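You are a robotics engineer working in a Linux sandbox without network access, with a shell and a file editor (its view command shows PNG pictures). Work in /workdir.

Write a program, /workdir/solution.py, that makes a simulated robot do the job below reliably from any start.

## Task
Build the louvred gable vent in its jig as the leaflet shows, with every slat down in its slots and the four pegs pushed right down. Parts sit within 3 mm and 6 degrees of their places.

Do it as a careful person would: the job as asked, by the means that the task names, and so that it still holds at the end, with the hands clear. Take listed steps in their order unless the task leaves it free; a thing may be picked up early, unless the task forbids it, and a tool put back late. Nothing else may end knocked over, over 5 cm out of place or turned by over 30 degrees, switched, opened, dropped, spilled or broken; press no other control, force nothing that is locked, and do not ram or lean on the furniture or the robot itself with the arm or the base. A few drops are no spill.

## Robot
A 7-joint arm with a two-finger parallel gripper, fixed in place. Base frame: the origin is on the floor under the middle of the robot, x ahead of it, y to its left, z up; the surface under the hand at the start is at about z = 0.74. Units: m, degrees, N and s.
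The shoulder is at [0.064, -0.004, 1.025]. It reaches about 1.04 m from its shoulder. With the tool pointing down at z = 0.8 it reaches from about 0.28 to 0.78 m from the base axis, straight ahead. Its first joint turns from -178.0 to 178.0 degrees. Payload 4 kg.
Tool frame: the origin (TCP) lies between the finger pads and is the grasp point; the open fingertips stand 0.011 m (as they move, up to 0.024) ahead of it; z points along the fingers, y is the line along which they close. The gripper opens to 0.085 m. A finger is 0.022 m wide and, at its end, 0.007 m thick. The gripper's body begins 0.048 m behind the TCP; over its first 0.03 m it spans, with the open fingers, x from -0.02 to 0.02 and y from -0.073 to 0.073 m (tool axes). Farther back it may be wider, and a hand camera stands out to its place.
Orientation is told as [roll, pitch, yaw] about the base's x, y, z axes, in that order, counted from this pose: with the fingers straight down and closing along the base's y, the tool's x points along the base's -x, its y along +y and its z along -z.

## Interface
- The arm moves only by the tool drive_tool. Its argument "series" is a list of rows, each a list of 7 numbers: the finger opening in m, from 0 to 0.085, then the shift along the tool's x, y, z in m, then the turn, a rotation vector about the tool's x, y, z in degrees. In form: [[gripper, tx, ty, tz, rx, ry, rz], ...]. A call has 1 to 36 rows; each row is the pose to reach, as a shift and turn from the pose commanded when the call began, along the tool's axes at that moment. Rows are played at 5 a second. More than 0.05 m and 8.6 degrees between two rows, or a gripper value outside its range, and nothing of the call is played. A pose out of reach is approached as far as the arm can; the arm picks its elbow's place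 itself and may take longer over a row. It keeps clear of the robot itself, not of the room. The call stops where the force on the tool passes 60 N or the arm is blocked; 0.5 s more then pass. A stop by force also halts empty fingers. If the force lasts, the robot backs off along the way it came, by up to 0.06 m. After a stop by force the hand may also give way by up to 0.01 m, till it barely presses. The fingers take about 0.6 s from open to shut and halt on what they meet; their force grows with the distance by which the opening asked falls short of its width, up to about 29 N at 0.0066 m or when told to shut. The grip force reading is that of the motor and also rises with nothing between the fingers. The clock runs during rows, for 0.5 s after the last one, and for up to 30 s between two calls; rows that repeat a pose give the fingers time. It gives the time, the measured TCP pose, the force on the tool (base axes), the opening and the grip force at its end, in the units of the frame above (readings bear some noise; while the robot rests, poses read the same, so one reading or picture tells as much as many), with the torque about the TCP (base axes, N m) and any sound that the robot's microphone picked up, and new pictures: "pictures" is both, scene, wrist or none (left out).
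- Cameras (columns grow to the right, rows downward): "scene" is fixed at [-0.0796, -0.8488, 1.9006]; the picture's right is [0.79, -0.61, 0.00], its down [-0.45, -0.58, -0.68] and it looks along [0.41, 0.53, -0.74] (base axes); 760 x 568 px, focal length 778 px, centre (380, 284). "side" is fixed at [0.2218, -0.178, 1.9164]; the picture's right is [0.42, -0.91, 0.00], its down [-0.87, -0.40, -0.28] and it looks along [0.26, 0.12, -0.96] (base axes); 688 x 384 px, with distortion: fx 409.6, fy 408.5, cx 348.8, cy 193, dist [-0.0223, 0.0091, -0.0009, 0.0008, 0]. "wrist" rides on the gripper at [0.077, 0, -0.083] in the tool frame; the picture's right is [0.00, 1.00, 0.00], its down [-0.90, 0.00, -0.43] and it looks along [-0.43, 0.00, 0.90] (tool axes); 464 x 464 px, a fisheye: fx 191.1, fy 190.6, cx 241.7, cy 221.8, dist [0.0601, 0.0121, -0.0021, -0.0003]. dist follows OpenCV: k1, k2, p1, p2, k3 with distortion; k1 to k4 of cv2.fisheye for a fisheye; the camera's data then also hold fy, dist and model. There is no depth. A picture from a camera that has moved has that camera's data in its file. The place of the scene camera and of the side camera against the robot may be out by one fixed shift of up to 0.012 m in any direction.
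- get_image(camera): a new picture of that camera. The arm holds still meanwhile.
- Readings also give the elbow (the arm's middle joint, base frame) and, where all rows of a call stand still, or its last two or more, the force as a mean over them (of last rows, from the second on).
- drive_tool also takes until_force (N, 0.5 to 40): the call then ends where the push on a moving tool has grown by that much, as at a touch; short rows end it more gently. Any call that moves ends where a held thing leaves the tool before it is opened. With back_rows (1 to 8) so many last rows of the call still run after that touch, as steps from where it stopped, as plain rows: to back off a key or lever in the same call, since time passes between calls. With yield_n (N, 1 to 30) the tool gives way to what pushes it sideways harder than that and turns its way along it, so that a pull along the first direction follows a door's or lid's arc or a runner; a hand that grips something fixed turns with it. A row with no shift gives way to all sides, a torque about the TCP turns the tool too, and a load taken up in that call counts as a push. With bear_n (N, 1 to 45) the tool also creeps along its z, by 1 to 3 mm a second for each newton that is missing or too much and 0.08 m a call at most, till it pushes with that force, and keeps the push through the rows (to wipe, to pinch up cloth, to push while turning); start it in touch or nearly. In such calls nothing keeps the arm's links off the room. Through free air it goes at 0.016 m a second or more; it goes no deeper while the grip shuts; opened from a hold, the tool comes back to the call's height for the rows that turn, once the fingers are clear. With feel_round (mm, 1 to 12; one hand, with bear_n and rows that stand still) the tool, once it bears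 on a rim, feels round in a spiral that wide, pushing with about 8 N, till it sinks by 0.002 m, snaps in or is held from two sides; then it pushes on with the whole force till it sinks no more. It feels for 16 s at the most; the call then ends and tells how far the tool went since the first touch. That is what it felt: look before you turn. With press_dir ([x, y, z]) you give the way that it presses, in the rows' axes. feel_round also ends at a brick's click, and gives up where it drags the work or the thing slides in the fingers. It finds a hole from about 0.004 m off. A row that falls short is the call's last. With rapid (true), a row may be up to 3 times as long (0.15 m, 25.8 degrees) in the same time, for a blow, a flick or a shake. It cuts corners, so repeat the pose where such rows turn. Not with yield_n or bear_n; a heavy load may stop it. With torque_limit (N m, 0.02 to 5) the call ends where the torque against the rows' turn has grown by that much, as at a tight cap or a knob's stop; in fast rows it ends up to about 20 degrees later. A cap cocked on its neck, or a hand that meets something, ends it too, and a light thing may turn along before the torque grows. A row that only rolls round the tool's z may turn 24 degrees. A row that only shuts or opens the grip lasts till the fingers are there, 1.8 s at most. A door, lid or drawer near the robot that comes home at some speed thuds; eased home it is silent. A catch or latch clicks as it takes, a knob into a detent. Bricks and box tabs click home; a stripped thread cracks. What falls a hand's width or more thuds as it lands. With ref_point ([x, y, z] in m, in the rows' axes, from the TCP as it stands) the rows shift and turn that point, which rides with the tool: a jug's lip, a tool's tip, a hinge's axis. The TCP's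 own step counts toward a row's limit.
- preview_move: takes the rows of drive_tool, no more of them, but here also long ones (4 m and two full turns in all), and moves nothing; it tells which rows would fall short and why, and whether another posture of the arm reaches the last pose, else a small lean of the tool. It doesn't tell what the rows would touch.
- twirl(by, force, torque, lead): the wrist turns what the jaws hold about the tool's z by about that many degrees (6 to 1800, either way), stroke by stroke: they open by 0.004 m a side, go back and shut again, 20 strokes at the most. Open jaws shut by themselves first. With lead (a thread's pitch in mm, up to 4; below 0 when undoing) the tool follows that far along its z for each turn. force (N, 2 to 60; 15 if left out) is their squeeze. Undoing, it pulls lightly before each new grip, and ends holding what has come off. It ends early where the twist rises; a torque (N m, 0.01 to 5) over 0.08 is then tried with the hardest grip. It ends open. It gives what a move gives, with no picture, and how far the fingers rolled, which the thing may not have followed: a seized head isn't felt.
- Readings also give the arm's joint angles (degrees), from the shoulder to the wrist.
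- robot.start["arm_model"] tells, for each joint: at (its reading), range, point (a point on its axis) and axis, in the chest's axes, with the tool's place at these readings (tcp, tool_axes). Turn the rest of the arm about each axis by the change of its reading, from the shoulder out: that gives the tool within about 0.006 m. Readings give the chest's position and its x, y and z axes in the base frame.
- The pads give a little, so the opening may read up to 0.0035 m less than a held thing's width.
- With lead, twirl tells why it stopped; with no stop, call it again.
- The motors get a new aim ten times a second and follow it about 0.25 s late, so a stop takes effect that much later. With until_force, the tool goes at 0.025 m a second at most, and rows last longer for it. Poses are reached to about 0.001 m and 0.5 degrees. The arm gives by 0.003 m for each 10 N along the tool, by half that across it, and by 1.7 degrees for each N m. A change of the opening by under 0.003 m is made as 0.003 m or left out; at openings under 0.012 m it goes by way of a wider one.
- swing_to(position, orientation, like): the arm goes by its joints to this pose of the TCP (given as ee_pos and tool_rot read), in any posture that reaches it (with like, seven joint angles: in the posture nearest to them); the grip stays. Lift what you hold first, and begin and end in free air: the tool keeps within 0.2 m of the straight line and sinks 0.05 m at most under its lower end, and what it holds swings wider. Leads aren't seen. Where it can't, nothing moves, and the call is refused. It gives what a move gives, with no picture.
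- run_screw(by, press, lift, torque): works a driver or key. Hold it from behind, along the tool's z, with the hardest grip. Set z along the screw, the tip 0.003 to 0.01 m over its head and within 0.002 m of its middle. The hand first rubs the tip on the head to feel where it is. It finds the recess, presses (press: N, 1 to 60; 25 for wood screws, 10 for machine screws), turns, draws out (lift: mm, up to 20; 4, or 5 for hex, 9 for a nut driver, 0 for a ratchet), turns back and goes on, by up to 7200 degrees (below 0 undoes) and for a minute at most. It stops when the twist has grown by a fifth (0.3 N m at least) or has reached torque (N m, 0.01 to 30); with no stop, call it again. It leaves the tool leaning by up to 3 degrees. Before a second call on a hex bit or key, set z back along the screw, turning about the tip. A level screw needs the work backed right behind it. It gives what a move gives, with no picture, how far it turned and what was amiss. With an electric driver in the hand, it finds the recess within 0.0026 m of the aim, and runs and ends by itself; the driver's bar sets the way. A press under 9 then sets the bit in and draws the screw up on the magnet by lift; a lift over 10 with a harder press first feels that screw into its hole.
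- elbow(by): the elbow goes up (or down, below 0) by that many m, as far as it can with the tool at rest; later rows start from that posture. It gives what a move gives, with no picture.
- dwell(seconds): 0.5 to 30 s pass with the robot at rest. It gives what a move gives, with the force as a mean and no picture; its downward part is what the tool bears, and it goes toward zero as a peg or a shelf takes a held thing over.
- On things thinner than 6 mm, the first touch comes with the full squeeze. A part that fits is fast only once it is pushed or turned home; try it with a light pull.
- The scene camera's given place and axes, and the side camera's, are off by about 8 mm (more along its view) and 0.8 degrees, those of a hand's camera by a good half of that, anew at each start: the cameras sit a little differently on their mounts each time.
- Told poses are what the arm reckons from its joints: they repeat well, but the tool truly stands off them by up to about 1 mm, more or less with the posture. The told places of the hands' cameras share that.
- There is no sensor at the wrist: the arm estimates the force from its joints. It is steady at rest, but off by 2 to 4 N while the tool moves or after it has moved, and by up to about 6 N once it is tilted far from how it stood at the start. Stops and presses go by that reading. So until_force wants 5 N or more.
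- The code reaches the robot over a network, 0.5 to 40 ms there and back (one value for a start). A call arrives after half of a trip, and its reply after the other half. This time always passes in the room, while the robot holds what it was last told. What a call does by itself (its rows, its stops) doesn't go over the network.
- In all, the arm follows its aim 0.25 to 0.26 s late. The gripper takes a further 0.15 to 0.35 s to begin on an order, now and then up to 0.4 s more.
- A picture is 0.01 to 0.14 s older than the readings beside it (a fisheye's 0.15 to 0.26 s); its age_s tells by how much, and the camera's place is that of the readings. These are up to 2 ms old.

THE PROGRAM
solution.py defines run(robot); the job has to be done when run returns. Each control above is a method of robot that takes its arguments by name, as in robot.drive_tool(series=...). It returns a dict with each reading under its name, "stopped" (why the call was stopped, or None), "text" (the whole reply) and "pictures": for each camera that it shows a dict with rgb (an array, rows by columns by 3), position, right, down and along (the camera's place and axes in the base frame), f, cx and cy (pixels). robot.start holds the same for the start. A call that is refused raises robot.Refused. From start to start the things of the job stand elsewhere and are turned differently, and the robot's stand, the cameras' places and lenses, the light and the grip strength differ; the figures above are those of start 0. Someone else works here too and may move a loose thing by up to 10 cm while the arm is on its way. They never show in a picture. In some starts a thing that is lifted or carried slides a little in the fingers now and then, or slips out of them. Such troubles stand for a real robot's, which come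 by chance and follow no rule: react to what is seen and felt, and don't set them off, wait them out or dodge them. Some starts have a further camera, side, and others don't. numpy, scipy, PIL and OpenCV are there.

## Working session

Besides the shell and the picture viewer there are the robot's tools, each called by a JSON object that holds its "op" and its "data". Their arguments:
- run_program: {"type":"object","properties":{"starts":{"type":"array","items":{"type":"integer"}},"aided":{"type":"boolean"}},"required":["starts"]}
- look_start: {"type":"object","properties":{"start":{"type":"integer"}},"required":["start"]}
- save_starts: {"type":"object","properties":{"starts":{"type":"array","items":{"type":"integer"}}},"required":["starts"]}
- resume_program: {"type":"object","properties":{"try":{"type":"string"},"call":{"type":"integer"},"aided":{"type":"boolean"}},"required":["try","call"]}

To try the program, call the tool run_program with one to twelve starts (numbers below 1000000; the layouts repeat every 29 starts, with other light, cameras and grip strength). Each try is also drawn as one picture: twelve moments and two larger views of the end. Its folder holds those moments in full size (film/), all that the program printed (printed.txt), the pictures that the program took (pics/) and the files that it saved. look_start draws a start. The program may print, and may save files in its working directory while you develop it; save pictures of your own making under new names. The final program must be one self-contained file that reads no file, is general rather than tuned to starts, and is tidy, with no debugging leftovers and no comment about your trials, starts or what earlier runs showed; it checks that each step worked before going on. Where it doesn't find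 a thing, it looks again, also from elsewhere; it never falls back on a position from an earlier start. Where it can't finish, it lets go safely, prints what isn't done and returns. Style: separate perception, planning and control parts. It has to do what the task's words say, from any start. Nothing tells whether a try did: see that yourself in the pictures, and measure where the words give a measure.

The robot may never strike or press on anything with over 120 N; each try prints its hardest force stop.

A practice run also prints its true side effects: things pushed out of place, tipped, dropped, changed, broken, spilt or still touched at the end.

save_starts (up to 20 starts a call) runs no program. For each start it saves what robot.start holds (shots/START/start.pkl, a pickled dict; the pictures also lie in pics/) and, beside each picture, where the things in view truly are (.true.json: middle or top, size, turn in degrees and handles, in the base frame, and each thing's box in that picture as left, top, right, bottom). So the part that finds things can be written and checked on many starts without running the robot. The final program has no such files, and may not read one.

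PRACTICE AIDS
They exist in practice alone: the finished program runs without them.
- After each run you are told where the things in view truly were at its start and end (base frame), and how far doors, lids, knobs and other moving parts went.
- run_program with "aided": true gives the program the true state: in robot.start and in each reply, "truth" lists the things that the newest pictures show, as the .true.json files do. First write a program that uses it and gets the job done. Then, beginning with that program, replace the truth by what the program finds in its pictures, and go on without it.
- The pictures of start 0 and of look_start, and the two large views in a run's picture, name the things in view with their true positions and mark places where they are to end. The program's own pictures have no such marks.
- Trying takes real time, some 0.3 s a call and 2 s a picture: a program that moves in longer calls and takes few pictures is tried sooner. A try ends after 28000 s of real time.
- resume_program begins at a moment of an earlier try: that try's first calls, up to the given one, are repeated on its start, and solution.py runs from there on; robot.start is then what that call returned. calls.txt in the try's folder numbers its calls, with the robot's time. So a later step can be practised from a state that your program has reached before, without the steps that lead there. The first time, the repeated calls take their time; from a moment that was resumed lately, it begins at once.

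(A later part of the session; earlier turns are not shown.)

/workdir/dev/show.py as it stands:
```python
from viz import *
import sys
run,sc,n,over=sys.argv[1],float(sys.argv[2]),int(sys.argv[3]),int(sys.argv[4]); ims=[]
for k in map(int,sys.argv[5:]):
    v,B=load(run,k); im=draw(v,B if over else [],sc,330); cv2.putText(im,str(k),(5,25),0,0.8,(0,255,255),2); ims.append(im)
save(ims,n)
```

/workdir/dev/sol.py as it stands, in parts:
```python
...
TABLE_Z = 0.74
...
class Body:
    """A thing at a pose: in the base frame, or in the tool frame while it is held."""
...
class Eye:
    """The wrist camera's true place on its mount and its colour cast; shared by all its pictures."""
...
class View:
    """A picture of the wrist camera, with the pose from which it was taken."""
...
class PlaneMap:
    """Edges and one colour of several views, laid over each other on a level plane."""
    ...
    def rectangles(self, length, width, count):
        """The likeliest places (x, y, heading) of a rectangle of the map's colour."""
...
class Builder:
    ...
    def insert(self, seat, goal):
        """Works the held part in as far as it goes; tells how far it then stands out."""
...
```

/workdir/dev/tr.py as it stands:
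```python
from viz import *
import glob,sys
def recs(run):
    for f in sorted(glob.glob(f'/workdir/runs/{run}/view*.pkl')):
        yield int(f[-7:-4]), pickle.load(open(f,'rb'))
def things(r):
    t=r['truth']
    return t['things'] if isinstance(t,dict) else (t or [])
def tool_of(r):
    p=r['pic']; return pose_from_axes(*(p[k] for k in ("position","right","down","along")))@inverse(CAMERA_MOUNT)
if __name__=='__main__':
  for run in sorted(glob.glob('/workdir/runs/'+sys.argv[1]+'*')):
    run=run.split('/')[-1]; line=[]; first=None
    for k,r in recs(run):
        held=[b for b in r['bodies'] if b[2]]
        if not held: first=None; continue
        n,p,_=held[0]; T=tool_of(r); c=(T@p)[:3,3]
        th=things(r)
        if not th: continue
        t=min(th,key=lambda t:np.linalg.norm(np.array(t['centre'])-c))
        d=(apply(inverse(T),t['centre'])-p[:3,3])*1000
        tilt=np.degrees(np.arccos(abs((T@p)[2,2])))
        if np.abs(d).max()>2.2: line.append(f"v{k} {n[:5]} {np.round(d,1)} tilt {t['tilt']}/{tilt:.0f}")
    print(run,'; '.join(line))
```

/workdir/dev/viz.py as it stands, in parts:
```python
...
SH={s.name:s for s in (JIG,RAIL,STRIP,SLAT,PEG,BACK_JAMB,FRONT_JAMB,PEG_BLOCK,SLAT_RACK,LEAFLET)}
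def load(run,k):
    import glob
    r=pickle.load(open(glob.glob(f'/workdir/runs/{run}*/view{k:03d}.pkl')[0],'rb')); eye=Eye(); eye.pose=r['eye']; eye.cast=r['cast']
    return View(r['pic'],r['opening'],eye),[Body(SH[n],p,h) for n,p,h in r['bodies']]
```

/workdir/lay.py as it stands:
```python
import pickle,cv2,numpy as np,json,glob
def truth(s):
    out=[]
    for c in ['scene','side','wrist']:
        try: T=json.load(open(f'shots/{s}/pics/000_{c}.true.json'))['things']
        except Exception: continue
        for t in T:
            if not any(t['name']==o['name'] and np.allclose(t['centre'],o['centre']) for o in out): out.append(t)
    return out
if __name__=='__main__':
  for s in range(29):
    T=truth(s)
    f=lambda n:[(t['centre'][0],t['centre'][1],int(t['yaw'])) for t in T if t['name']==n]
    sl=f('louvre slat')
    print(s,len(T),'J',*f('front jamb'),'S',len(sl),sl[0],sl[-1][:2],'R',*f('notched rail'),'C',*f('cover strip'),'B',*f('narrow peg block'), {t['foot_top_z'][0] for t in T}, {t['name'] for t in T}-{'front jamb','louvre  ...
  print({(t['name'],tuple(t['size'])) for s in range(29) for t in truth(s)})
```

{"op": "run_program", "data": {"starts": [100,102,104,105,112,113,114,115,116,117,118,119], "aided": true}}

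```text
start 100: the program ran to its end; ended at 456 s after 197 calls; force stops 0; side effects: none; picture: runs/012_start100/film.png
truly, at the start (base frame, m): front jamb middle [0.378, -0.052, 0.765], turned -99.0 degrees; louvre slat middle [0.677, 0.424, 0.776], turned -118.0 degrees; louvre slat middle [0.66, 0.392, 0.776], turned -118.0 degrees; louvre slat middle [0.644, 0.36, 0.776], turned -118.0 degrees; louvre slat middle [0.627, 0.328, 0.776], turned -118.0 degrees; louvre slat middle [0.61, 0.296, 0.776], turned -118.0 degrees; louvre slat middle [0.593, 0.265, 0.776], turned -118.0 degrees; notched rail middle [0.547, -0.25, 0.765], turned -15.0 degrees; notched rail middle [0.502, -0.327, 0.765], turned 6.0 degrees; cover strip middle [0.459, -0.398, 0.747], turned -1.0 degrees; cover strip middle [0.482, -0.501, 0.747], turned 1.0 degrees; tall peg middle [0.426, 0.319, 0.79], turned -116.0 degrees; tall peg middle [0.41, 0.287, 0.79], turned -116.0 degrees; tall peg middle [0.395, 0.254, 0.79], turned -116.0 degrees; tall peg middle [0.379, 0.222, 0.79], turned -116.0 degrees; narrow peg block middle [0.402, 0.27, 0.756], turned -116.0 degrees
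truly, at the end (base frame, m): front jamb middle [0.458, -0.03, 0.777], turned -90.0 degrees; louvre slat middle [0.535, -0.121, 0.777], turned 90.0 degrees; louvre slat middle [0.536, -0.083, 0.777], turned -90.0 degrees; louvre slat middle [0.536, -0.045, 0.777], turned -90.0 degrees; louvre slat middle [0.536, -0.007, 0.777], turned -90.0 degrees; louvre slat middle [0.537, 0.031, 0.777], turned -90.0 degrees; louvre slat middle [0.536, 0.069, 0.777], turned -90.0 degrees; notched rail middle [0.547, -0.25, 0.765], turned -15.0 degrees; notched rail middle [0.502, -0.327, 0.765], turned 6.0 degrees; cover strip middle [0.459, -0.398, 0.747], turned -1.0 degrees; cover strip middle [0.482, -0.501, 0.747], turned 1.0 degrees; tall peg middle [0.426, 0.319, 0.79], turned -116.0 degrees; tall peg middle [0.41, 0.287, 0.79], turned -116.0 degrees; tall peg middle [0.395, 0.254, 0.79], turned -116.0 degrees; tall peg middle [0.379, 0.222, 0.79], turned -116.0 degrees; back jamb middle [0.612, -0.03, 0.777], turned -90.0 degrees
ValueError: min() iterable argument is empty

start 102: the program ran to its end; ended at 479 s after 217 calls; force stops 0; side effects: none; picture: runs/012_start102/film.png
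truly, at the start (base frame, m): front jamb middle [0.321, -0.27, 0.765], turned -83.0 degrees; louvre slat middle [0.508, 0.233, 0.776], turned -66.0 degrees; louvre slat middle [0.523, 0.201, 0.776], turned -66.0 degrees; louvre slat middle [0.538, 0.168, 0.776], turned -66.0 degrees; louvre slat middle [0.552, 0.135, 0.776], turned -66.0 degrees; louvre slat middle [0.567, 0.102, 0.776], turned -66.0 degrees; louvre slat middle [0.582, 0.069, 0.776], turned -66.0 degrees; notched rail middle [0.524, -0.406, 0.765], turned 169.0 degrees; notched rail middle [0.604, -0.486, 0.765], turned -9.0 degrees; cover strip middle [0.508, -0.711, 0.747], turned -9.0 degrees; cover strip middle [0.448, -0.567, 0.747], turned -2.0 degrees; tall peg middle [0.335, 0.095, 0.79], turned -78.0 degrees; tall peg middle [0.343, 0.06, 0.79], turned -78.0 degrees; tall peg middle [0.35, 0.024, 0.79], turned -78.0 degrees; tall peg middle [0.358, -0.011, 0.79], turned -78.0 degrees; slat block middle [0.545, 0.151, 0.753], turned -66.0 degrees
truly, at the end (base frame, m): front jamb middle [0.457, -0.18, 0.777], turned -90.0 degrees; louvre slat middle [0.535, -0.081, 0.777], turned -90.0 degrees; louvre slat middle [0.535, -0.119, 0.777], turned -90.0 degrees; louvre slat middle [0.534, -0.157, 0.777], turned -90.0 degrees; louvre slat middle [0.535, -0.195, 0.777], turned -90.0 degrees; louvre slat middle [0.535, -0.271, 0.777], turned -90.0 degrees; louvre slat middle [0.535, -0.233, 0.777], turned -90.0 degrees; notched rail middle [0.524, -0.406, 0.765], turned 169.0 degrees; notched rail middle [0.604, -0.486, 0.765], turned -9.0 degrees; cover strip middle [0.508, -0.711, 0.747], turned -9.0 degrees; cover strip middle [0.448, -0.567, 0.747], turned -2.0 degrees; tall peg middle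 [0.335, 0.095, 0.79], turned -78.0 degrees; tall peg middle [0.343, 0.06, 0.79], turned -78.0 degrees; tall peg middle [0.35, 0.024, 0.79], turned -78.0 degrees; tall peg middle [0.358, -0.011, 0.79], turned -78.0 degrees; back jamb middle [0.612, -0.18, 0.777], turned -90.0 degrees
ValueError: min() iterable argument is empty

start 104: the program ran to its end; ended at 440 s after 195 calls; force stops 0; side effects: none; picture: runs/012_start104/film.png
truly, at the start (base frame, m): front jamb middle [0.427, 0.273, 0.765], turned -38.0 degrees; louvre slat middle [0.251, 0.696, 0.776], turned -46.0 degrees; louvre slat middle [0.276, 0.67, 0.776], turned -46.0 degrees; louvre slat middle [0.301, 0.644, 0.776], turned -46.0 degrees; louvre slat middle [0.326, 0.618, 0.776], turned -46.0 degrees; louvre slat middle [0.351, 0.592, 0.776], turned -46.0 degrees; louvre slat middle [0.376, 0.567, 0.776], turned -46.0 degrees; notched rail middle [0.679, 0.241, 0.765], turned 50.0 degrees; notched rail middle [0.712, 0.184, 0.765], turned 42.0 degrees; cover strip middle [0.734, 0.13, 0.747], turned 45.0 degrees; cover strip middle [0.853, 0.055, 0.747], turned 42.0 degrees; tall peg middle [0.15, 0.533, 0.79], turned -37.0 degrees; tall peg middle [0.179, 0.511, 0.79], turned -37.0 degrees; tall peg middle [0.208, 0.49, 0.79], turned -37.0 degrees; tall peg middle [0.236, 0.468, 0.79], turned -37.0 degrees; narrow peg block middle [0.193, 0.501, 0.756], turned -37.0 degrees
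truly, at the end (base frame, m): front jamb middle [0.451, 0.339, 0.777], turned -45.0 degrees; louvre slat middle [0.571, 0.329, 0.777], turned -45.0 degrees; louvre slat middle [0.543, 0.356, 0.777], turned -45.0 degrees; louvre slat middle [0.436, 0.464, 0.777], turned -45.0 degrees; louvre slat middle [0.463, 0.436, 0.777], turned -45.0 degrees; louvre slat middle [0.49, 0.41, 0.777], turned -45.0 degrees; louvre slat middle [0.517, 0.383, 0.777], turned -45.0 degrees; notched rail middle [0.679, 0.241, 0.765], turned 50.0 degrees; notched rail middle [0.712, 0.184, 0.765], turned 42.0 degrees; cover strip middle [0.734, 0.13, 0.747], turned 45.0 degrees; cover strip middle [0.853, 0.055, 0.747], turned 42.0 degrees; tall peg middle [0.15, 0.533, 0.79], turned -37.0 degrees; tall peg middle [0.179, 0.511, 0.79], turned -37.0 degrees; tall peg middle [0.208, 0.49, 0.79], turned -37.0 degrees; tall peg middle [0.236, 0.468, 0.79], turned -37.0 degrees; back jamb middle [0.56, 0.448, 0.777], turned -45.0 degrees
ValueError: min() iterable argument is empty

start 105: the program ran to its end; ended at 449 s after 195 calls; force stops 0; side effects: none; picture: runs/012_start105/film.png
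truly, at the start (base frame, m): front jamb middle [0.385, 0.209, 0.765], turned -52.0 degrees; louvre slat middle [0.212, 0.697, 0.776], turned -46.0 degrees; louvre slat middle [0.237, 0.671, 0.776], turned -46.0 degrees; louvre slat middle [0.262, 0.645, 0.776], turned -46.0 degrees; louvre slat middle [0.287, 0.619, 0.776], turned -46.0 degrees; louvre slat middle [0.311, 0.593, 0.776], turned -46.0 degrees; louvre slat middle [0.336, 0.567, 0.776], turned -46.0 degrees; notched rail middle [0.617, 0.116, 0.765], turned 33.0 degrees; notched rail middle [0.696, 0.079, 0.765], turned 43.0 degrees; cover strip middle [0.77, 0.06, 0.747], turned 39.0 degrees; cover strip middle [0.829, -0.063, 0.747], turned -140.0 degrees; tall peg middle [0.127, 0.457, 0.79], turned -24.0 degrees; tall peg middle [0.16, 0.442, 0.79], turned -24.0 degrees; tall peg middle [0.193, 0.427, 0.79], turned -24.0 degrees; tall peg middle [0.226, 0.413, 0.79], turned -24.0 degrees; narrow peg block middle [0.177, 0.435, 0.756], turned -24.0 degrees
truly, at the end (base frame, m): front jamb middle [0.451, 0.268, 0.777], turned -45.0 degrees; louvre slat middle [0.462, 0.365, 0.777], turned -45.0 degrees; louvre slat middle [0.435, 0.392, 0.777], turned -45.0 degrees; louvre slat middle [0.489, 0.339, 0.777], turned -45.0 degrees; louvre slat middle [0.517, 0.312, 0.777], turned -45.0 degrees; louvre slat middle [0.543, 0.285, 0.777], turned -45.0 degrees; louvre slat middle [0.569, 0.258, 0.777], turned -45.0 degrees; notched rail middle [0.617, 0.116, 0.765], turned 33.0 degrees; notched rail middle [0.696, 0.079, 0.765], turned 43.0 degrees; cover strip middle [0.77, 0.06, 0.747], turned 39.0 degrees; cover strip middle [0.829, -0.063, 0.747], turned -140.0 degrees; tall peg middle [0.127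, 0.457, 0.79], turned -24.0 degrees; tall peg middle [0.16, 0.442, 0.79], turned -24.0 degrees; tall peg middle [0.193, 0.427, 0.79], turned -24.0 degrees; tall peg middle [0.226, 0.413, 0.79], turned -24.0 degrees; back jamb middle [0.56, 0.377, 0.777], turned -45.0 degrees
ValueError: min() iterable argument is empty

start 112: the program ran to its end; ended at 456 s after 196 calls; force stops 0; side effects: none; picture: runs/012_start112/film.png
truly, at the start (base frame, m): front jamb middle [0.307, -0.033, 0.765], turned 93.0 degrees; louvre slat middle [0.607, 0.359, 0.776], turned -68.0 degrees; louvre slat middle [0.62, 0.325, 0.776], turned -68.0 degrees; louvre slat middle [0.634, 0.292, 0.776], turned -68.0 degrees; louvre slat middle [0.647, 0.258, 0.776], turned -68.0 degrees; louvre slat middle [0.661, 0.225, 0.776], turned -68.0 degrees; louvre slat middle [0.674, 0.192, 0.776], turned -68.0 degrees; notched rail middle [0.382, -0.224, 0.765], turned -78.0 degrees; notched rail middle [0.491, -0.377, 0.765], turned 177.0 degrees; cover strip middle [0.533, -0.439, 0.747], turned -1.0 degrees; cover strip middle [0.522, -0.553, 0.747], turned 179.0 degrees; tall peg middle [0.439, 0.318, 0.79], turned -82.0 degrees; tall peg middle [0.444, 0.282, 0.79], turned -82.0 degrees; tall peg middle [0.448, 0.247, 0.79], turned -82.0 degrees; tall peg middle [0.453, 0.211, 0.79], turned -82.0 degrees; narrow peg block middle [0.446, 0.264, 0.756], turned -82.0 degrees
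truly, at the end (base frame, m): front jamb middle [0.458, -0.08, 0.777], turned -90.0 degrees; louvre slat middle [0.536, 0.019, 0.777], turned -90.0 degrees; louvre slat middle [0.536, -0.019, 0.777], turned -90.0 degrees; louvre slat middle [0.535, -0.057, 0.777], turned -90.0 degrees; louvre slat middle [0.534, -0.095, 0.777], turned -90.0 degrees; louvre slat middle [0.536, -0.133, 0.777], turned -90.0 degrees; louvre slat middle [0.535, -0.171, 0.777], turned -90.0 degrees; notched rail middle [0.382, -0.224, 0.765], turned -78.0 degrees; notched rail middle [0.491, -0.377, 0.765], turned 177.0 degrees; cover strip middle [0.533, -0.439, 0.747], turned -1.0 degrees; cover strip middle [0.522, -0.553, 0.747], turned 179.0 degrees; tall peg middle [0.439, 0.318, 0.79], turned -82.0 degrees; tall peg middle [0.444, 0.282, 0.79], turned -82.0 degrees; tall peg middle [0.448, 0.247, 0.79], turned -82.0 degrees; tall peg middle [0.453, 0.211, 0.79], turned -82.0 degrees; back jamb middle [0.612, -0.08, 0.777], turned -90.0 degrees
ValueError: min() iterable argument is empty

start 113: the program ran to its end; ended at 22 s after 6 calls; force stops 0; side effects: none; picture: runs/012_start113/film.png
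truly, at the start (base frame, m): front jamb middle [0.361, 0.258, 0.765], turned -44.0 degrees; louvre slat middle [0.26, 0.684, 0.776], turned -54.0 degrees; louvre slat middle [0.281, 0.655, 0.776], turned -54.0 degrees; louvre slat middle [0.303, 0.626, 0.776], turned -54.0 degrees; louvre slat middle [0.324, 0.596, 0.776], turned -54.0 degrees; louvre slat middle [0.345, 0.567, 0.776], turned -54.0 degrees; louvre slat middle [0.366, 0.538, 0.776], turned -54.0 degrees; notched rail middle [0.675, 0.166, 0.765], turned 38.0 degrees; notched rail middle [0.722, 0.127, 0.765], turned 45.0 degrees; cover strip middle [0.787, 0.094, 0.747], turned 45.0 degrees; cover strip middle [0.844, -0.021, 0.747], turned 71.0 degrees; tall peg middle [0.187, 0.537, 0.79], turned -55.0 degrees; tall peg middle [0.208, 0.507, 0.79], turned -55.0 degrees; tall peg middle [0.229, 0.478, 0.79], turned -55.0 degrees; tall peg middle [0.249, 0.448, 0.79], turned -55.0 degrees; back jamb middle [0.595, 0.412, 0.777], turned -45.0 degrees
truly, at the end (base frame, m): front jamb middle [0.361, 0.258, 0.765], turned -44.0 degrees; louvre slat middle [0.26, 0.684, 0.776], turned -54.0 degrees; louvre slat middle [0.281, 0.655, 0.776], turned -54.0 degrees; louvre slat middle [0.303, 0.626, 0.776], turned -54.0 degrees; louvre slat middle [0.324, 0.596, 0.776], turned -54.0 degrees; louvre slat middle [0.345, 0.567, 0.776], turned -54.0 degrees; louvre slat middle [0.366, 0.538, 0.776], turned -54.0 degrees; notched rail middle [0.675, 0.166, 0.765], turned 38.0 degrees; notched rail middle [0.722, 0.127, 0.765], turned 45.0 degrees; cover strip middle [0.787, 0.094, 0.747], turned 45.0 degrees; cover strip middle [0.844, -0.021, 0.747], turned 71.0 degrees; tall peg middle [0.187, 0.537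, 0.79], turned -55.0 degrees; tall peg middle [0.208, 0.507, 0.79], turned -55.0 degrees; tall peg middle [0.229, 0.478, 0.79], turned -55.0 degrees; tall peg middle [0.249, 0.448, 0.79], turned -55.0 degrees; back jamb middle [0.595, 0.412, 0.777], turned -45.0 degrees
<run_path>.Trouble: the arm was stopped on its way: None

start 114: the program ran to its end; ended at 455 s after 195 calls; force stops 0; side effects: none; picture: runs/012_start114/film.png
truly, at the start (base frame, m): front jamb middle [0.341, -0.159, 0.765], turned -84.0 degrees; louvre slat middle [0.499, 0.333, 0.776], turned -57.0 degrees; louvre slat middle [0.519, 0.303, 0.776], turned -57.0 degrees; louvre slat middle [0.538, 0.273, 0.776], turned -57.0 degrees; louvre slat middle [0.558, 0.242, 0.776], turned -57.0 degrees; louvre slat middle [0.577, 0.212, 0.776], turned -57.0 degrees; louvre slat middle [0.597, 0.182, 0.776], turned -57.0 degrees; notched rail middle [0.634, -0.34, 0.765], turned 18.0 degrees; notched rail middle [0.416, -0.261, 0.765], turned 95.0 degrees; cover strip middle [0.476, -0.421, 0.747], turned 0.0 degrees; cover strip middle [0.491, -0.585, 0.747], turned -43.0 degrees; tall peg middle [0.411, 0.178, 0.79], turned -95.0 degrees; tall peg middle [0.408, 0.142, 0.79], turned -95.0 degrees; tall peg middle [0.404, 0.106, 0.79], turned -95.0 degrees; tall peg middle [0.401, 0.07, 0.79], turned -95.0 degrees; back jamb middle [0.612, -0.08, 0.777], turned -90.0 degrees
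truly, at the end (base frame, m): front jamb middle [0.457, -0.08, 0.777], turned -90.0 degrees; louvre slat middle [0.536, 0.019, 0.777], turned -90.0 degrees; louvre slat middle [0.535, -0.019, 0.777], turned -90.0 degrees; louvre slat middle [0.534, -0.057, 0.777], turned -90.0 degrees; louvre slat middle [0.536, -0.095, 0.777], turned -90.0 degrees; louvre slat middle [0.534, -0.133, 0.777], turned -90.0 degrees; louvre slat middle [0.535, -0.171, 0.777], turned -90.0 degrees; notched rail middle [0.634, -0.34, 0.765], turned 18.0 degrees; notched rail middle [0.416, -0.261, 0.765], turned 95.0 degrees; cover strip middle [0.476, -0.421, 0.747], turned 0.0 degrees; cover strip middle [0.491, -0.585, 0.747], turned -43.0 degrees; tall peg middle [0.411, 0.178, 0.79], turned -95.0 degrees; tall peg middle [0.408, 0.142, 0.79], turned -95.0 degrees; tall peg middle [0.404, 0.106, 0.79], turned -95.0 degrees; tall peg middle [0.401, 0.07, 0.79], turned -95.0 degrees; back jamb middle [0.612, -0.08, 0.777], turned -90.0 degrees
ValueError: min() iterable argument is empty

start 115: the program ran to its end; ended at 473 s after 216 calls; force stops 0; side effects: none; picture: runs/012_start115/film.png
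truly, at the start (base frame, m): front jamb middle [0.398, 0.21, 0.765], turned -33.0 degrees; louvre slat middle [0.251, 0.632, 0.776], turned -46.0 degrees; louvre slat middle [0.276, 0.606, 0.776], turned -46.0 degrees; louvre slat middle [0.301, 0.58, 0.776], turned -46.0 degrees; louvre slat middle [0.326, 0.554, 0.776], turned -46.0 degrees; louvre slat middle [0.351, 0.528, 0.776], turned -46.0 degrees; louvre slat middle [0.375, 0.501, 0.776], turned -46.0 degrees; notched rail middle [0.56, 0.092, 0.765], turned 45.0 degrees; notched rail middle [0.675, 0.11, 0.765], turned 61.0 degrees; cover strip middle [0.699, 0.01, 0.747], turned 41.0 degrees; cover strip middle [0.85, -0.012, 0.747], turned 31.0 degrees; tall peg middle [0.152, 0.542, 0.79], turned -46.0 degrees; tall peg middle [0.177, 0.516, 0.79], turned -46.0 degrees; tall peg middle [0.202, 0.49, 0.79], turned -46.0 degrees; tall peg middle [0.227, 0.464, 0.79], turned -46.0 degrees; narrow peg block middle [0.189, 0.503, 0.756], turned -46.0 degrees
truly, at the end (base frame, m): front jamb middle [0.451, 0.268, 0.777], turned -45.0 degrees; louvre slat middle [0.436, 0.393, 0.777], turned -45.0 degrees; louvre slat middle [0.463, 0.366, 0.777], turned -45.0 degrees; louvre slat middle [0.489, 0.339, 0.777], turned -45.0 degrees; louvre slat middle [0.516, 0.312, 0.777], turned -45.0 degrees; louvre slat middle [0.569, 0.258, 0.777], turned -45.0 degrees; louvre slat middle [0.544, 0.286, 0.777], turned -45.0 degrees; notched rail middle [0.56, 0.092, 0.765], turned 45.0 degrees; notched rail middle [0.675, 0.11, 0.765], turned 61.0 degrees; cover strip middle [0.699, 0.01, 0.747], turned 41.0 degrees; cover strip middle [0.85, -0.012, 0.747], turned 31.0 degrees; tall peg middle [0.152, 0.542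, 0.79], turned -46.0 degrees; tall peg middle [0.177, 0.516, 0.79], turned -46.0 degrees; tall peg middle [0.202, 0.49, 0.79], turned -46.0 degrees; tall peg middle [0.227, 0.464, 0.79], turned -46.0 degrees; back jamb middle [0.56, 0.377, 0.777], turned -45.0 degrees
ValueError: min() iterable argument is empty

start 116: the program ran to its end; ended at 68 s after 31 calls; force stops 0; side effects: none; picture: runs/012_start116/film.png
truly, at the start (base frame, m): front jamb middle [0.36, -0.07, 0.765], turned -104.0 degrees; louvre slat middle [0.693, 0.416, 0.776], turned -100.0 degrees; louvre slat middle [0.686, 0.38, 0.776], turned -100.0 degrees; louvre slat middle [0.68, 0.345, 0.776], turned -100.0 degrees; louvre slat middle [0.673, 0.309, 0.776], turned -100.0 degrees; louvre slat middle [0.667, 0.274, 0.776], turned -100.0 degrees; louvre slat middle [0.661, 0.239, 0.776], turned -100.0 degrees; notched rail middle [0.507, -0.278, 0.765], turned 179.0 degrees; notched rail middle [0.49, -0.325, 0.765], turned 0.0 degrees; cover strip middle [0.594, -0.378, 0.747], turned -178.0 degrees; cover strip middle [0.543, -0.486, 0.747], turned 0.0 degrees; tall peg middle [0.422, 0.382, 0.79], turned -93.0 degrees; tall peg middle [0.42, 0.346, 0.79], turned -93.0 degrees; tall peg middle [0.418, 0.31, 0.79], turned -93.0 degrees; tall peg middle [0.416, 0.274, 0.79], turned -93.0 degrees; back jamb middle [0.612, -0.03, 0.777], turned -90.0 degrees
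truly, at the end (base frame, m): front jamb middle [0.36, -0.07, 0.765], turned -104.0 degrees; louvre slat middle [0.693, 0.416, 0.776], turned -100.0 degrees; louvre slat middle [0.686, 0.38, 0.776], turned -100.0 degrees; louvre slat middle [0.68, 0.345, 0.776], turned -100.0 degrees; louvre slat middle [0.673, 0.309, 0.776], turned -100.0 degrees; louvre slat middle [0.667, 0.274, 0.776], turned -100.0 degrees; louvre slat middle [0.661, 0.239, 0.776], turned -100.0 degrees; notched rail middle [0.507, -0.278, 0.765], turned 179.0 degrees; notched rail middle [0.49, -0.325, 0.765], turned 0.0 degrees; cover strip middle [0.594, -0.378, 0.747], turned -178.0 degrees; cover strip middle [0.543, -0.486, 0.747], turned 0.0 degrees; tall peg middle [0.422, 0.382, 0.79], turned -93.0 degrees; tall peg middle [0.42, 0.346, 0.79], turned -93.0 degrees; tall peg middle [0.418, 0.31, 0.79], turned -93.0 degrees; tall peg middle [0.416, 0.274, 0.79], turned -93.0 degrees; narrow peg block middle [0.419, 0.328, 0.756], turned -93.0 degrees
<run_path>.Trouble: no rail is to be seen

start 117: the program ran to its end; ended at 395 s after 172 calls; force stops 0; side effects: none; picture: runs/012_start117/film.png
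truly, at the start (base frame, m): front jamb middle [0.397, 0.283, 0.765], turned 148.0 degrees; louvre slat middle [0.245, 0.626, 0.776], turned -28.0 degrees; louvre slat middle [0.277, 0.609, 0.776], turned -28.0 degrees; louvre slat middle [0.309, 0.592, 0.776], turned -28.0 degrees; louvre slat middle [0.341, 0.575, 0.776], turned -28.0 degrees; louvre slat middle [0.372, 0.558, 0.776], turned -28.0 degrees; louvre slat middle [0.404, 0.541, 0.776], turned -28.0 degrees; notched rail middle [0.659, 0.194, 0.765], turned 45.0 degrees; notched rail middle [0.715, 0.168, 0.765], turned -133.0 degrees; cover strip middle [0.754, 0.088, 0.747], turned 52.0 degrees; cover strip middle [0.822, -0.015, 0.747], turned 35.0 degrees; tall peg middle [0.151, 0.517, 0.79], turned -54.0 degrees; tall peg middle [0.172, 0.488, 0.79], turned -54.0 degrees; tall peg middle [0.194, 0.459, 0.79], turned -54.0 degrees; tall peg middle [0.215, 0.43, 0.79], turned -54.0 degrees; narrow peg block middle [0.183, 0.474, 0.756], turned -54.0 degrees
truly, at the end (base frame, m): front jamb middle [0.486, 0.303, 0.777], turned -45.0 degrees; louvre slat middle [0.472, 0.429, 0.777], turned -45.0 degrees; louvre slat middle [0.499, 0.402, 0.777], turned -45.0 degrees; louvre slat middle [0.524, 0.374, 0.777], turned -45.0 degrees; louvre slat middle [0.552, 0.348, 0.777], turned -45.0 degrees; louvre slat middle [0.579, 0.321, 0.777], turned -45.0 degrees; louvre slat middle [0.404, 0.541, 0.776], turned -28.0 degrees; notched rail middle [0.659, 0.194, 0.765], turned 45.0 degrees; notched rail middle [0.715, 0.168, 0.765], turned -133.0 degrees; cover strip middle [0.754, 0.088, 0.747], turned 52.0 degrees; cover strip middle [0.822, -0.015, 0.747], turned 35.0 degrees; tall peg middle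 [0.151, 0.517, 0.79], turned -54.0 degrees; tall peg middle [0.172, 0.488, 0.79], turned -54.0 degrees; tall peg middle [0.194, 0.459, 0.79], turned -54.0 degrees; tall peg middle [0.215, 0.43, 0.79], turned -54.0 degrees; back jamb middle [0.595, 0.412, 0.777], turned -45.0 degrees
ValueError: min() iterable argument is empty

start 118: the program ran to its end; ended at 479 s after 216 calls; force stops 0; side effects: none; picture: runs/012_start118/film.png
truly, at the start (base frame, m): front jamb middle [0.224, 0.293, 0.765], turned -42.0 degrees; louvre slat middle [0.102, 0.684, 0.776], turned -20.0 degrees; louvre slat middle [0.135, 0.672, 0.776], turned -20.0 degrees; louvre slat middle [0.169, 0.659, 0.776], turned -20.0 degrees; louvre slat middle [0.203, 0.647, 0.776], turned -20.0 degrees; louvre slat middle [0.237, 0.634, 0.776], turned -20.0 degrees; louvre slat middle [0.27, 0.622, 0.776], turned -20.0 degrees; notched rail middle [0.638, 0.226, 0.765], turned 71.0 degrees; notched rail middle [0.444, 0.2, 0.765], turned -50.0 degrees; cover strip middle [0.671, 0.064, 0.747], turned 53.0 degrees; cover strip middle [0.815, 0.037, 0.747], turned 41.0 degrees; tall peg middle [0.053, 0.572, 0.79], turned -64.0 degrees; tall peg middle [0.069, 0.54, 0.79], turned -64.0 degrees; tall peg middle [0.085, 0.508, 0.79], turned -64.0 degrees; tall peg middle [0.101, 0.475, 0.79], turned -64.0 degrees; back jamb middle [0.489, 0.447, 0.777], turned -45.0 degrees
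truly, at the end (base frame, m): front jamb middle [0.38, 0.339, 0.777], turned -45.0 degrees; louvre slat middle [0.365, 0.464, 0.777], turned -45.0 degrees; louvre slat middle [0.392, 0.437, 0.777], turned -45.0 degrees; louvre slat middle [0.418, 0.409, 0.777], turned -45.0 degrees; louvre slat middle [0.5, 0.33, 0.777], turned -45.0 degrees; louvre slat middle [0.446, 0.383, 0.777], turned -45.0 degrees; louvre slat middle [0.473, 0.356, 0.777], turned -45.0 degrees; notched rail middle [0.638, 0.226, 0.765], turned 71.0 degrees; notched rail middle [0.444, 0.2, 0.765], turned -50.0 degrees; cover strip middle [0.671, 0.064, 0.747], turned 53.0 degrees; cover strip middle [0.815, 0.037, 0.747], turned 41.0 degrees; tall peg middle [0.053, 0.572, 0.79], turned -64.0 degrees; tall peg middle [0.069, 0.54, 0.79], turned -64.0 degrees; tall peg middle [0.085, 0.508, 0.79], turned -64.0 degrees; tall peg middle [0.101, 0.475, 0.79], turned -64.0 degrees; back jamb middle [0.489, 0.448, 0.777], turned -45.0 degrees
ValueError: min() iterable argument is empty

start 119: the program ran to its end; ended at 459 s after 196 calls; force stops 0; side effects: none; picture: runs/012_start119/film.png
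truly, at the start (base frame, m): front jamb middle [0.345, -0.172, 0.765], turned 85.0 degrees; louvre slat middle [0.505, 0.31, 0.776], turned -88.0 degrees; louvre slat middle [0.506, 0.274, 0.776], turned -88.0 degrees; louvre slat middle [0.507, 0.238, 0.776], turned -88.0 degrees; louvre slat middle [0.509, 0.202, 0.776], turned -88.0 degrees; louvre slat middle [0.51, 0.166, 0.776], turned -88.0 degrees; louvre slat middle [0.511, 0.13, 0.776], turned -88.0 degrees; notched rail middle [0.518, -0.375, 0.765], turned -3.0 degrees; notched rail middle [0.51, -0.429, 0.765], turned -1.0 degrees; cover strip middle [0.545, -0.519, 0.747], turned -174.0 degrees; cover strip middle [0.496, -0.627, 0.747], turned -175.0 degrees; tall peg middle [0.366, 0.199, 0.79], turned -93.0 degrees; tall peg middle [0.364, 0.163, 0.79], turned -93.0 degrees; tall peg middle [0.362, 0.127, 0.79], turned -93.0 degrees; tall peg middle [0.36, 0.091, 0.79], turned -93.0 degrees; back jamb middle [0.612, -0.13, 0.777], turned -90.0 degrees
truly, at the end (base frame, m): front jamb middle [0.458, -0.13, 0.777], turned -90.0 degrees; louvre slat middle [0.537, -0.031, 0.777], turned -90.0 degrees; louvre slat middle [0.537, -0.069, 0.777], turned -90.0 degrees; louvre slat middle [0.537, -0.107, 0.777], turned -90.0 degrees; louvre slat middle [0.536, -0.145, 0.777], turned -90.0 degrees; louvre slat middle [0.537, -0.183, 0.777], turned -90.0 degrees; louvre slat middle [0.535, -0.221, 0.777], turned -90.0 degrees; notched rail middle [0.518, -0.375, 0.765], turned -3.0 degrees; notched rail middle [0.51, -0.429, 0.765], turned -1.0 degrees; cover strip middle [0.545, -0.519, 0.747], turned -174.0 degrees; cover strip middle [0.496, -0.627, 0.747], turned -175.0 degrees; tall peg middle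 [0.366, 0.199, 0.79], turned -93.0 degrees; tall peg middle [0.364, 0.163, 0.79], turned -93.0 degrees; tall peg middle [0.362, 0.127, 0.79], turned -93.0 degrees; tall peg middle [0.36, 0.091, 0.79], turned -93.0 degrees; back jamb middle [0.612, -0.13, 0.777], turned -90.0 degrees
ValueError: min() iterable argument is empty
```

```bash
cd /workdir/runs; grep -A7 SLIP 012_*/notes.txt | grep -E 'SLIP|refound' | cut -c1-420 | sed 's/joints allow.*1.0\]\]//'; grep -h pressed 012_*/notes.txt | awk '{printf "%s ",$4}'; echo; grep -h ' down' 012_*/notes.txt | awk '{printf "%s ",$4}'; echo; tail -n 3 012_start113/trace.txt | cut -c1-600; head -12 012_start116/notes.txt; cd ../dev; python3 tr.py 012_
```

```text
012_start102/notes.txt:c158 v52 SLIP slat [576.0 80.3 866.0 h21.91 t2.40] from [567.7 101.4 775.7 h24.57 t1.24] est position: [0.0001, 0.0001, 1.0249];chest axes: [[1.0, 0.0001, 0.0], [-0.0001, 1.0, 0.0], [0.0, 0.0, 1.0]];stopped in row 4: the held thing left the tool; the commanded pose is now the measured one
012_start102/notes.txt-c170 v57   refound 0.8795 [566.4 101.6 775.8 h24.36 t0.34]
012_start115/notes.txt:c157 v52 SLIP slat [350.4 527.2 805.3 h43.71 t0.71] from [350.5 527.6 775.6 h43.83 t0.76] 220.0];chest position: [-0.0001, 0.0, 1.0247];chest axes: [[1.0, 0.0, 0.0], [0.0, 1.0, 0.0], [0.0, 0.0, 1.0]];stopped in row 4: the held thing left the tool; the commanded pose is now the measured one
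012_start115/notes.txt-c169 v57   refound 0.9005 [350.9 528.2 775.8 h43.73 t0.58]
012_start118/notes.txt:c133 v45 SLIP slat [203.0 647.1 805.4 h69.30 t0.77] from [202.5 646.8 776.2 h69.41 t0.59] 0, -200.0];chest position: [0.0, 0.0, 1.0248];chest axes: [[1.0, 0.0, 0.0], [0.0, 1.0, 0.0], [0.0, 0.0, 1.0]];stopped in row 4: the held thing left the tool; the commanded pose is now the measured one
012_start118/notes.txt-c145 v50   refound 0.8622 [203.2 648.0 776.4 h69.17 t0.21]
-0.9775 -0.458 -0.3018 -0.273 -0.1544 -0.067 -0.8554 -0.6536 -0.4123 -0.4803 -0.3783 -0.3951 -0.6162 -0.4226 -0.4324 -0.1643 -0.05637 -0.06501 -0.705 -0.1023 0.1689 0.06747 -0.1806 0.1816 -0.8798 -0.4877 -0.241 -0.4442 -0.049 -0.3359 -0.9262 -0.4948 0.03788 -0.3749 -0.3034 -0.5523 -0.3091 -0.2892 0.2362 0.03601 0.3736 0.2048 -1.215 -1.051 -0.4518 -0.4985 0.1343 -0.4358 -0.4305 -0.1034 -0.1125 0.0697 -0.05148 0.3134 0.3451 1.002 0.7826 0.8827 0.827 
0.5229 -1.742 -2.023 -1.437 10.26 -2.209 -0.3603 -1.245 -1.555 11.2 -0.2954 -0.7611 -1.721 -0.8723 0.03801 -1.167 -1.194 -0.4922 2.196 -1.001 -0.8643 0.1359 -1.614 1.615 3.476 -1.142 -1.012 -1.092 -0.2266 -1.576 -0.4314 2.244 3.111 -1.444 -1.399 0.02787 -1.405 -0.4937 4.875 0.0837 -0.8397 -1.422 -0.4276 -1.515 -0.4831 -0.6315 -1.163 -1.988 0.7857 0.0771 -1.602 -0.2352 0.1031 -0.405 -2.082 0.2055 -0.9436 -0.2439 -0.2644 -1.437 -0.2928 4.594 0.09575 -1.735 -0.9956 -1.436 -0.927 -1.023 -0.5419 
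4 drive_tool {'series': ([0.085, -0.173, 0.3704, -0.0, 0.0, -0.0, 50.0], 21)} -> clock: 14.1; ee_pos: [0.4974, -0.205, 1.0855]; tool_rot: [-0.5, 0.1, 154.9]; force: [-1.0, 0.9, -0.6]; ft_torque: [0.01, -0.36, 0.1]; opening: 0.0853; grip_force: 0.1; joint angles: [-14.6, 23.8, 18.0, 69.6, -7.7, 87.6, 6.4]; elbow: [0.2249, -0.0491, 1.4089]; joints allow a turn about the tool's z of: [220.0, -180.0]; chest position: [0.0, -0.0001, 1.0249]; chest axes: [[1.0, 0.0, 0.0], [0.0, 1.0, 0.0], [0.0, 0.0, 1.0]]
5 drive_tool {'series': ([0.085, 0.0, 0.0, 0.0, 0.0, 0.0, 0.0], 1), 'pictures': 'wrist'} -> clock: 14.8; ee_pos: [0.4977, -0.2046, 1.0854]; tool_rot: [-0.4, 0.1, 155.0]; force: [-1.3, 0.7, -0.8]; mean force: [-1.26, 0.72, -0.82]; ft_torque: [0.04, -0.42, 0.1]; opening: 0.0853; grip_force: 0.1; joint angles: [-14.5, 23.8, 18.0, 69.6, -7.5, 87.6, 6.4]; elbow: [0.2249, -0.0491, 1.4089]; joints allow a turn about the tool's z of: [220.0, -180.0]; chest position: [0.0, -0.0001, 1.0249]; chest axes: [[1.0, 0.0, 0.0], [0.0, 1.0, 0.0], [0.0, 0.0, 1.0]]
6 drive_tool {'series': ([0.085, -0.1901, -0.4902, 0.1637, -0.5125, -0.0098, 20.4388], 24)} -> clock: 22.2; ee_pos: [0.5337, 0.3206, 0.9219]; tool_rot: [0.3, 0.1, 134.6]; force: [0.5, -0.4, 0.2]; ft_torque: [0.15, -0.13, 0.15]; opening: 0.0853; grip_force: 0.2; joint angles: [41.8, 41.7, 15.1, 69.2, -10.4, 70.7, -72.2]; elbow: [0.2729, 0.1829, 1.3379]; joints allow a turn about the tool's z of: [120.0, -280.0]; chest position: [0.0, -0.0001, 1.0249]; chest axes: [[1.0, 0.0, 0.0], [0.0, 1.0, 0.0], [0.0, 0.0, 1.0]]
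c17 v7 jig [535.3 -30.5 739.9 h-89.96 t0.00] [-0.1 76.8 37.2 h0.02 t0.01] 0.8814 [-0.39 -3.15 -0.87]
c31 v14 front jamb 0.8642 [360.5 -69.9 765.1 h-103.71 t0.00]
c31 v14 slat rack 0.6927 [676.7 327.5 753.0 h169.85 t0.00]
c31 v14 peg block 0.7683 [419.3 327.7 755.9 h86.87 t0.00]
c31 v14 cover strip 0.9141 [594.9 -378.0 747.4 h2.29 t0.00]
c31 v14 rail 0.7568 [507.2 -278.2 764.9 h-0.87 t0.00]
c31 v14 cover strip 0.9119 [543.4 -486.2 747.3 h-0.08 t0.00]
c31 v14 rail 0.2435 [-90.4 -617.3 765.0 h1.05 t0.00]
c31 v14 Traceback (most recent call last):
  File "solution.py", line 1406, in run
    try: b.build()
         ~~~~~~~^^
012_start100 v46 slat [ 1.1  0.2 10.8] tilt 45/45; v47 slat [ 0.4  0.3 11. ] tilt 45/45; v48 slat [ 1.  -0.2 10.8] tilt 45/45
012_start102 v32 slat [-0.8 -0.5 11.7] tilt 45/45; v33 slat [-0.1 -0.1 11.3] tilt 45/45; v34 slat [ 0.2 -0.6 12. ] tilt 45/45
012_start104 v46 slat [0.4 0.2 3.2] tilt 45/45; v48 slat [ 0.7 -0.6  2.6] tilt 45/45
012_start105 v32 slat [-0.1  0.4  2.3] tilt 45/45; v33 slat [-0.4 -0.2  2.3] tilt 45/45; v34 slat [0.4 0.1 2.6] tilt 45/45; v39 slat [0.7 0.2 4.9] tilt 45/45; v40 slat [ 0.8 -0.2  5. ] tilt 45/45; v41 slat [0.6 0.1 4. ] tilt 45/45
012_start112 v39 slat [0.4 0.3 3.4] tilt 45/45; v40 slat [0.3 0.2 2.9] tilt 45/45; v41 slat [-0.  -0.9  2.7] tilt 45/45; v48 slat [0.7 0.2 4.1] tilt 45/45
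012_start113 
012_start114 v39 slat [-0.7 -0.1  5.5] tilt 45/45; v40 slat [-0.7 -0.6  5.4] tilt 45/45; v41 slat [-0.6 -1.   5.6] tilt 45/45
012_start115 v18 front [-2.3  0.4  5.7] tilt 0/0
012_start116 
012_start117 
012_start118 v68 slat [1.  0.3 4.4] tilt 45/45; v69 slat [-0.  -0.3  4.9] tilt 45/45; v70 slat [ 0.9 -0.3  4.9] tilt 45/45
012_start119 
```

```bash
cd /workdir/runs; for r in "012_start102 156,158" "012_start115 156,157" "012_start118 132,133"; do set -- $r; sed -n $2p $1/trace.txt | sed 's/ft_torque.*opening/opening/; s/joint angles.*1.0\]\]//; s/mean force[^;]*;//' | cut -c1-330; done; grep -n -A3 '^15[78] ' 012_start102/calls.txt | cut -c1-900 | head -5; ls 012_start102/film
```

```text
156 drive_tool {'series': ([0.0, 0.0, 0.0, 0.0, 0.0, 0.0, 0.0], 1), 'pictures': 'wrist'} -> clock: 358.9; ee_pos: [0.5651, 0.1001, 0.8086]; tool_rot: [-0.3, 6.3, -155.4]; force: [-0.4, 0.9, 2.0];  opening: 0.008; grip_force: 37.3; 
157 drive_tool {'series': ([0.0, 0.0033, -0.0002, -0.0298, 0.0, 0.0, 0.0], 4), 'until_force': 20} -> clock: 360.6; ee_pos: [0.5647, 0.1002, 0.8394]; tool_rot: [-0.2, 6.3, -155.4]; force: [0.3, -0.6, -0.3]; opening: 0.008; grip_force: 37.9; 
158 drive_tool {'series': ([0.0, -0.2002, 0.3664, -0.0476, 41.5529, 8.5672, 27.5841], 28)} -> clock: 361.8; ee_pos: [0.5743, 0.0781, 0.8989]; tool_rot: [-2.4, 4.9, -158.3]; force: [-0.1, 0.2, -1.1]; opening: 0.0; grip_force: 30.3; ; stopped in row 4: the held thing left the tool; the commanded pose is now the measured one
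156 drive_tool {'series': ([0.0, 0.0, 0.0, 0.0, 0.0, 0.0, 0.0], 1), 'pictures': 'wrist'} -> clock: 353.3; ee_pos: [0.3513, 0.5276, 0.8072]; tool_rot: [-0.7, 0.3, -136.3]; force: [0.9, 1.1, 0.8];  opening: 0.0081; grip_force: 29.0; 
157 drive_tool {'series': ([0.0, -0.0001, -0.0004, -0.03, 0.0, 0.0, 0.0], 4), 'until_force': 20} -> clock: 355.0; ee_pos: [0.3513, 0.5275, 0.8369]; tool_rot: [-0.7, 0.3, -136.3]; force: [0.8, 0.3, 0.1]; opening: 0.0; grip_force: 23.2; ; stopped in row 4: the held thing left the tool; the commanded pose is now the measured one
132 drive_tool {'series': ([0.0, 0.0, 0.0, 0.0, 0.0, 0.0, 0.0], 1), 'pictures': 'wrist'} -> clock: 306.4; ee_pos: [0.2031, 0.6465, 0.809]; tool_rot: [-0.6, 0.3, -110.7]; force: [0.6, 1.1, 1.4];  opening: 0.008; grip_force: 23.2; 
133 drive_tool {'series': ([0.0, 0.0002, -0.0003, -0.03, 0.0, 0.0, 0.0], 4), 'until_force': 20} -> clock: 308.1; ee_pos: [0.2034, 0.647, 0.8379]; tool_rot: [-0.7, 0.3, -110.7]; force: [-0.7, 1.3, -0.2]; opening: 0.0; grip_force: 18.3; ; stopped in row 4: the held thing left the tool; the commanded pose is now the measured one
157:157 360.6 s drive_tool
158:158 361.8 s drive_tool
159-159 362.8 s drive_tool
160-160 364.7 s drive_tool
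161-161 366.0 s drive_tool
00_0s.png
01_24s.png
02_43s.png
03_68s.png
04_107s.png
05_139s.png
06_171s.png
07_217s.png
08_259s.png
09_330s.png
10_389s.png
11_479s.png
```

```bash
cd /workdir/dev; grep -l "plan_grasp" t*.py; cat $(grep -l "plan_grasp" t*.py | tail -1); grep -h -E '^c[0-9]+ v[0-9]+ (front jamb|slat rack|peg block|cover strip|rail) [0-9.]+ \[' ../runs/01[12]*/notes.txt | awk '{k=$3; v=($3=="rail")?$4:$5; a[k]=a[k]" "substr(v,1,4)} END{for(k in a) print k, a[k]}'; python3 show.py 012_start116 1.0 4 0 8 9 10 7
```

```text
slat  0.56 0.61 0.82 0.60 0.66 0.76 0.77 0.80 0.77 0.71 0.80 0.79 0.55 0.82 0.66 0.77 0.79 0.70 0.79 0.69 0.75 0.81 0.72
front  0.82 0.83 0.89 0.78 0.86 0.88 0.83 0.86 0.83 0.83 0.84 0.85 0.85 0.90 0.86 0.89 0.86 0.79 0.83 0.86 0.78 0.88 0.88
rail  0.81 0.68 0.87 0.79 0.94 0.89 0.75 0.72 0.85 0.85 0.89 0.89 0.86 0.86 0.90 0.87 0.93 0.94 0.91 0.78 0.91 0.90 0.92 0.92 0.82 0.67 0.92 0.87 0.90 0.84 0.88 0.88 0.92 0.92 0.88 0.81 0.94 0.93 0.75 0.24 0.70 0.39 0.93 0.92 0.89 0.82
peg  0.49 0.72 0.86 0.35 0.46 0.51 0.70 0.65 0.83 0.62 0.78 0.79 0.48 0.86 0.46 0.53 0.78 0.73 0.77 0.76 0.78 0.78 0.73
cover  0.86 0.79 0.88 0.85 0.95 0.94 0.90 0.87 0.91 0.91 0.94 0.91 0.93 0.90 0.92 0.91 0.95 0.93 0.92 0.91 0.94 0.93 0.92 0.90 0.86 0.8 0.95 0.94 0.91 0.91 0.94 0.90 0.91 0.90 0.92 0.86 0.95 0.94 0.91 0.91 0.93 0.93 0.97 0.95 0.92 0.92
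```

View /workdir/v/a.png

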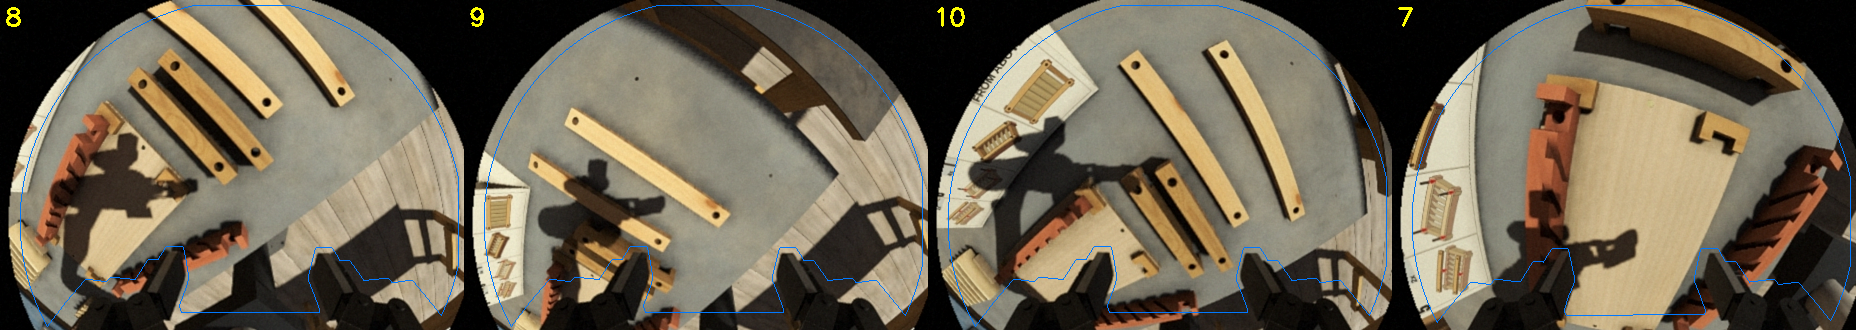

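```bash
cd /workdir/dev; cat > sv.py <<'E'
from tr import *
import os,time; sys.path.insert(0,'/workdir'); os.chdir('/workdir')
from lay import truth
NAMES={'front jamb':'front jamb','rail':'notched rail','cover strip':'cover strip','slat':'louvre slat','peg':'tall peg'}
def survey(run):
    R=[pickle.load(open(f,'rb')) for f in sorted(glob.glob(f'/workdir/runs/{run}/view*.pkl'))[:18]]
    R=[r for r in R if len(r['bodies'])<=3]
    if not R or len(R[-1]['bodies'])<3: return None
    eye=Eye(); eye.pose=R[-1]['eye']; eye.cast=R[-1]['cast']
    return [View(r['pic'],r['opening'],eye) for r in R],[Body(SH[n],p) for n,p,h in R[-1]['bodies']]
def err(run,bodies):
    T=truth(int(run.split('start')[1])%29); e=0
    for b in bodies:
        if b.shape.name in NAMES:
            e=max(e,min([np.linalg.norm(np.array(t['centre'])-b.centre) for t in T if t['name']==NAMES[b.shape.name]]))
    return e*1000
RUNS=[r.split('/')[-1] for r in sorted(glob.glob('/workdir/runs/01[12]_*'))]
E
cat > t22.py <<'E'
from sv import *
for run in ('012_start116','012_start117'):
    V,B=survey(run); T=truth(int(run.split('start')[1])%29)
    print([(t['centre'][:2],t['yaw']) for t in T if 'rail' in t['name']])
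    plan=PlaneMap(V,'wood',TABLE_Z+0.05,B[0].centre,0.8,0.004)
    print(np.round(plan.rectangles(0.2012,0.024,14),3).tolist())
    L=plan.layers; cv2.imwrite(f'/workdir/v/m{run[-3:]}.png',cv2.resize(np.hstack([np.hypot(L[...,0],L[...,1]),L[...,2]])*255,None,fx=1.2,fy=1.2))
cv2.imwrite('/workdir/v/a.png',np.hstack([cv2.imread('/workdir/v/m116.png'),cv2.imread('/workdir/v/m117.png')]))
E
python3 t22.py
```

```text
[([0.507, -0.278], 179.0), ([0.49, -0.325], 0.0)]
[[0.491, -0.326, 0.0], [0.507, -0.278, 0.0], [-0.033, -0.59, 0.0], [0.407, -0.718, 9.0], [0.635, -0.37, 0.0], [-0.077, -0.59, 0.0], [0.551, 0.63, 18.0], [0.535, -0.374, 0.0], [0.659, 0.422, 157.5], [0.683, 0.37, 130.5], [0.615, -0.002, 90.0], [0.527, 0.65, 9.0], [0.635, 0.29, 153.0], [0.763, 0.006, 90.0]]
[([0.659, 0.194], 45.0), ([0.715, 0.168], -133.0)]
[[0.661, 0.193, 45.0], [0.717, 0.169, 45.0], [0.697, 0.181, 58.5], [0.297, 0.613, 49.5], [0.325, 0.573, 36.0], [0.249, 0.625, 58.5], [0.317, 0.593, 31.5], [0.269, 0.609, 36.0], [0.369, 0.581, 90.0], [0.345, 0.585, 76.5], [0.429, 0.469, 49.5], [1.245, -0.375, 4.5], [0.353, 0.557, 36.0], [0.785, 0.133, 49.5]][ WARN:0@1.020] global loadsave.cpp:1063 imwrite_ Unsupported depth image for selected encoder is fallbacked to CV_8U.
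```

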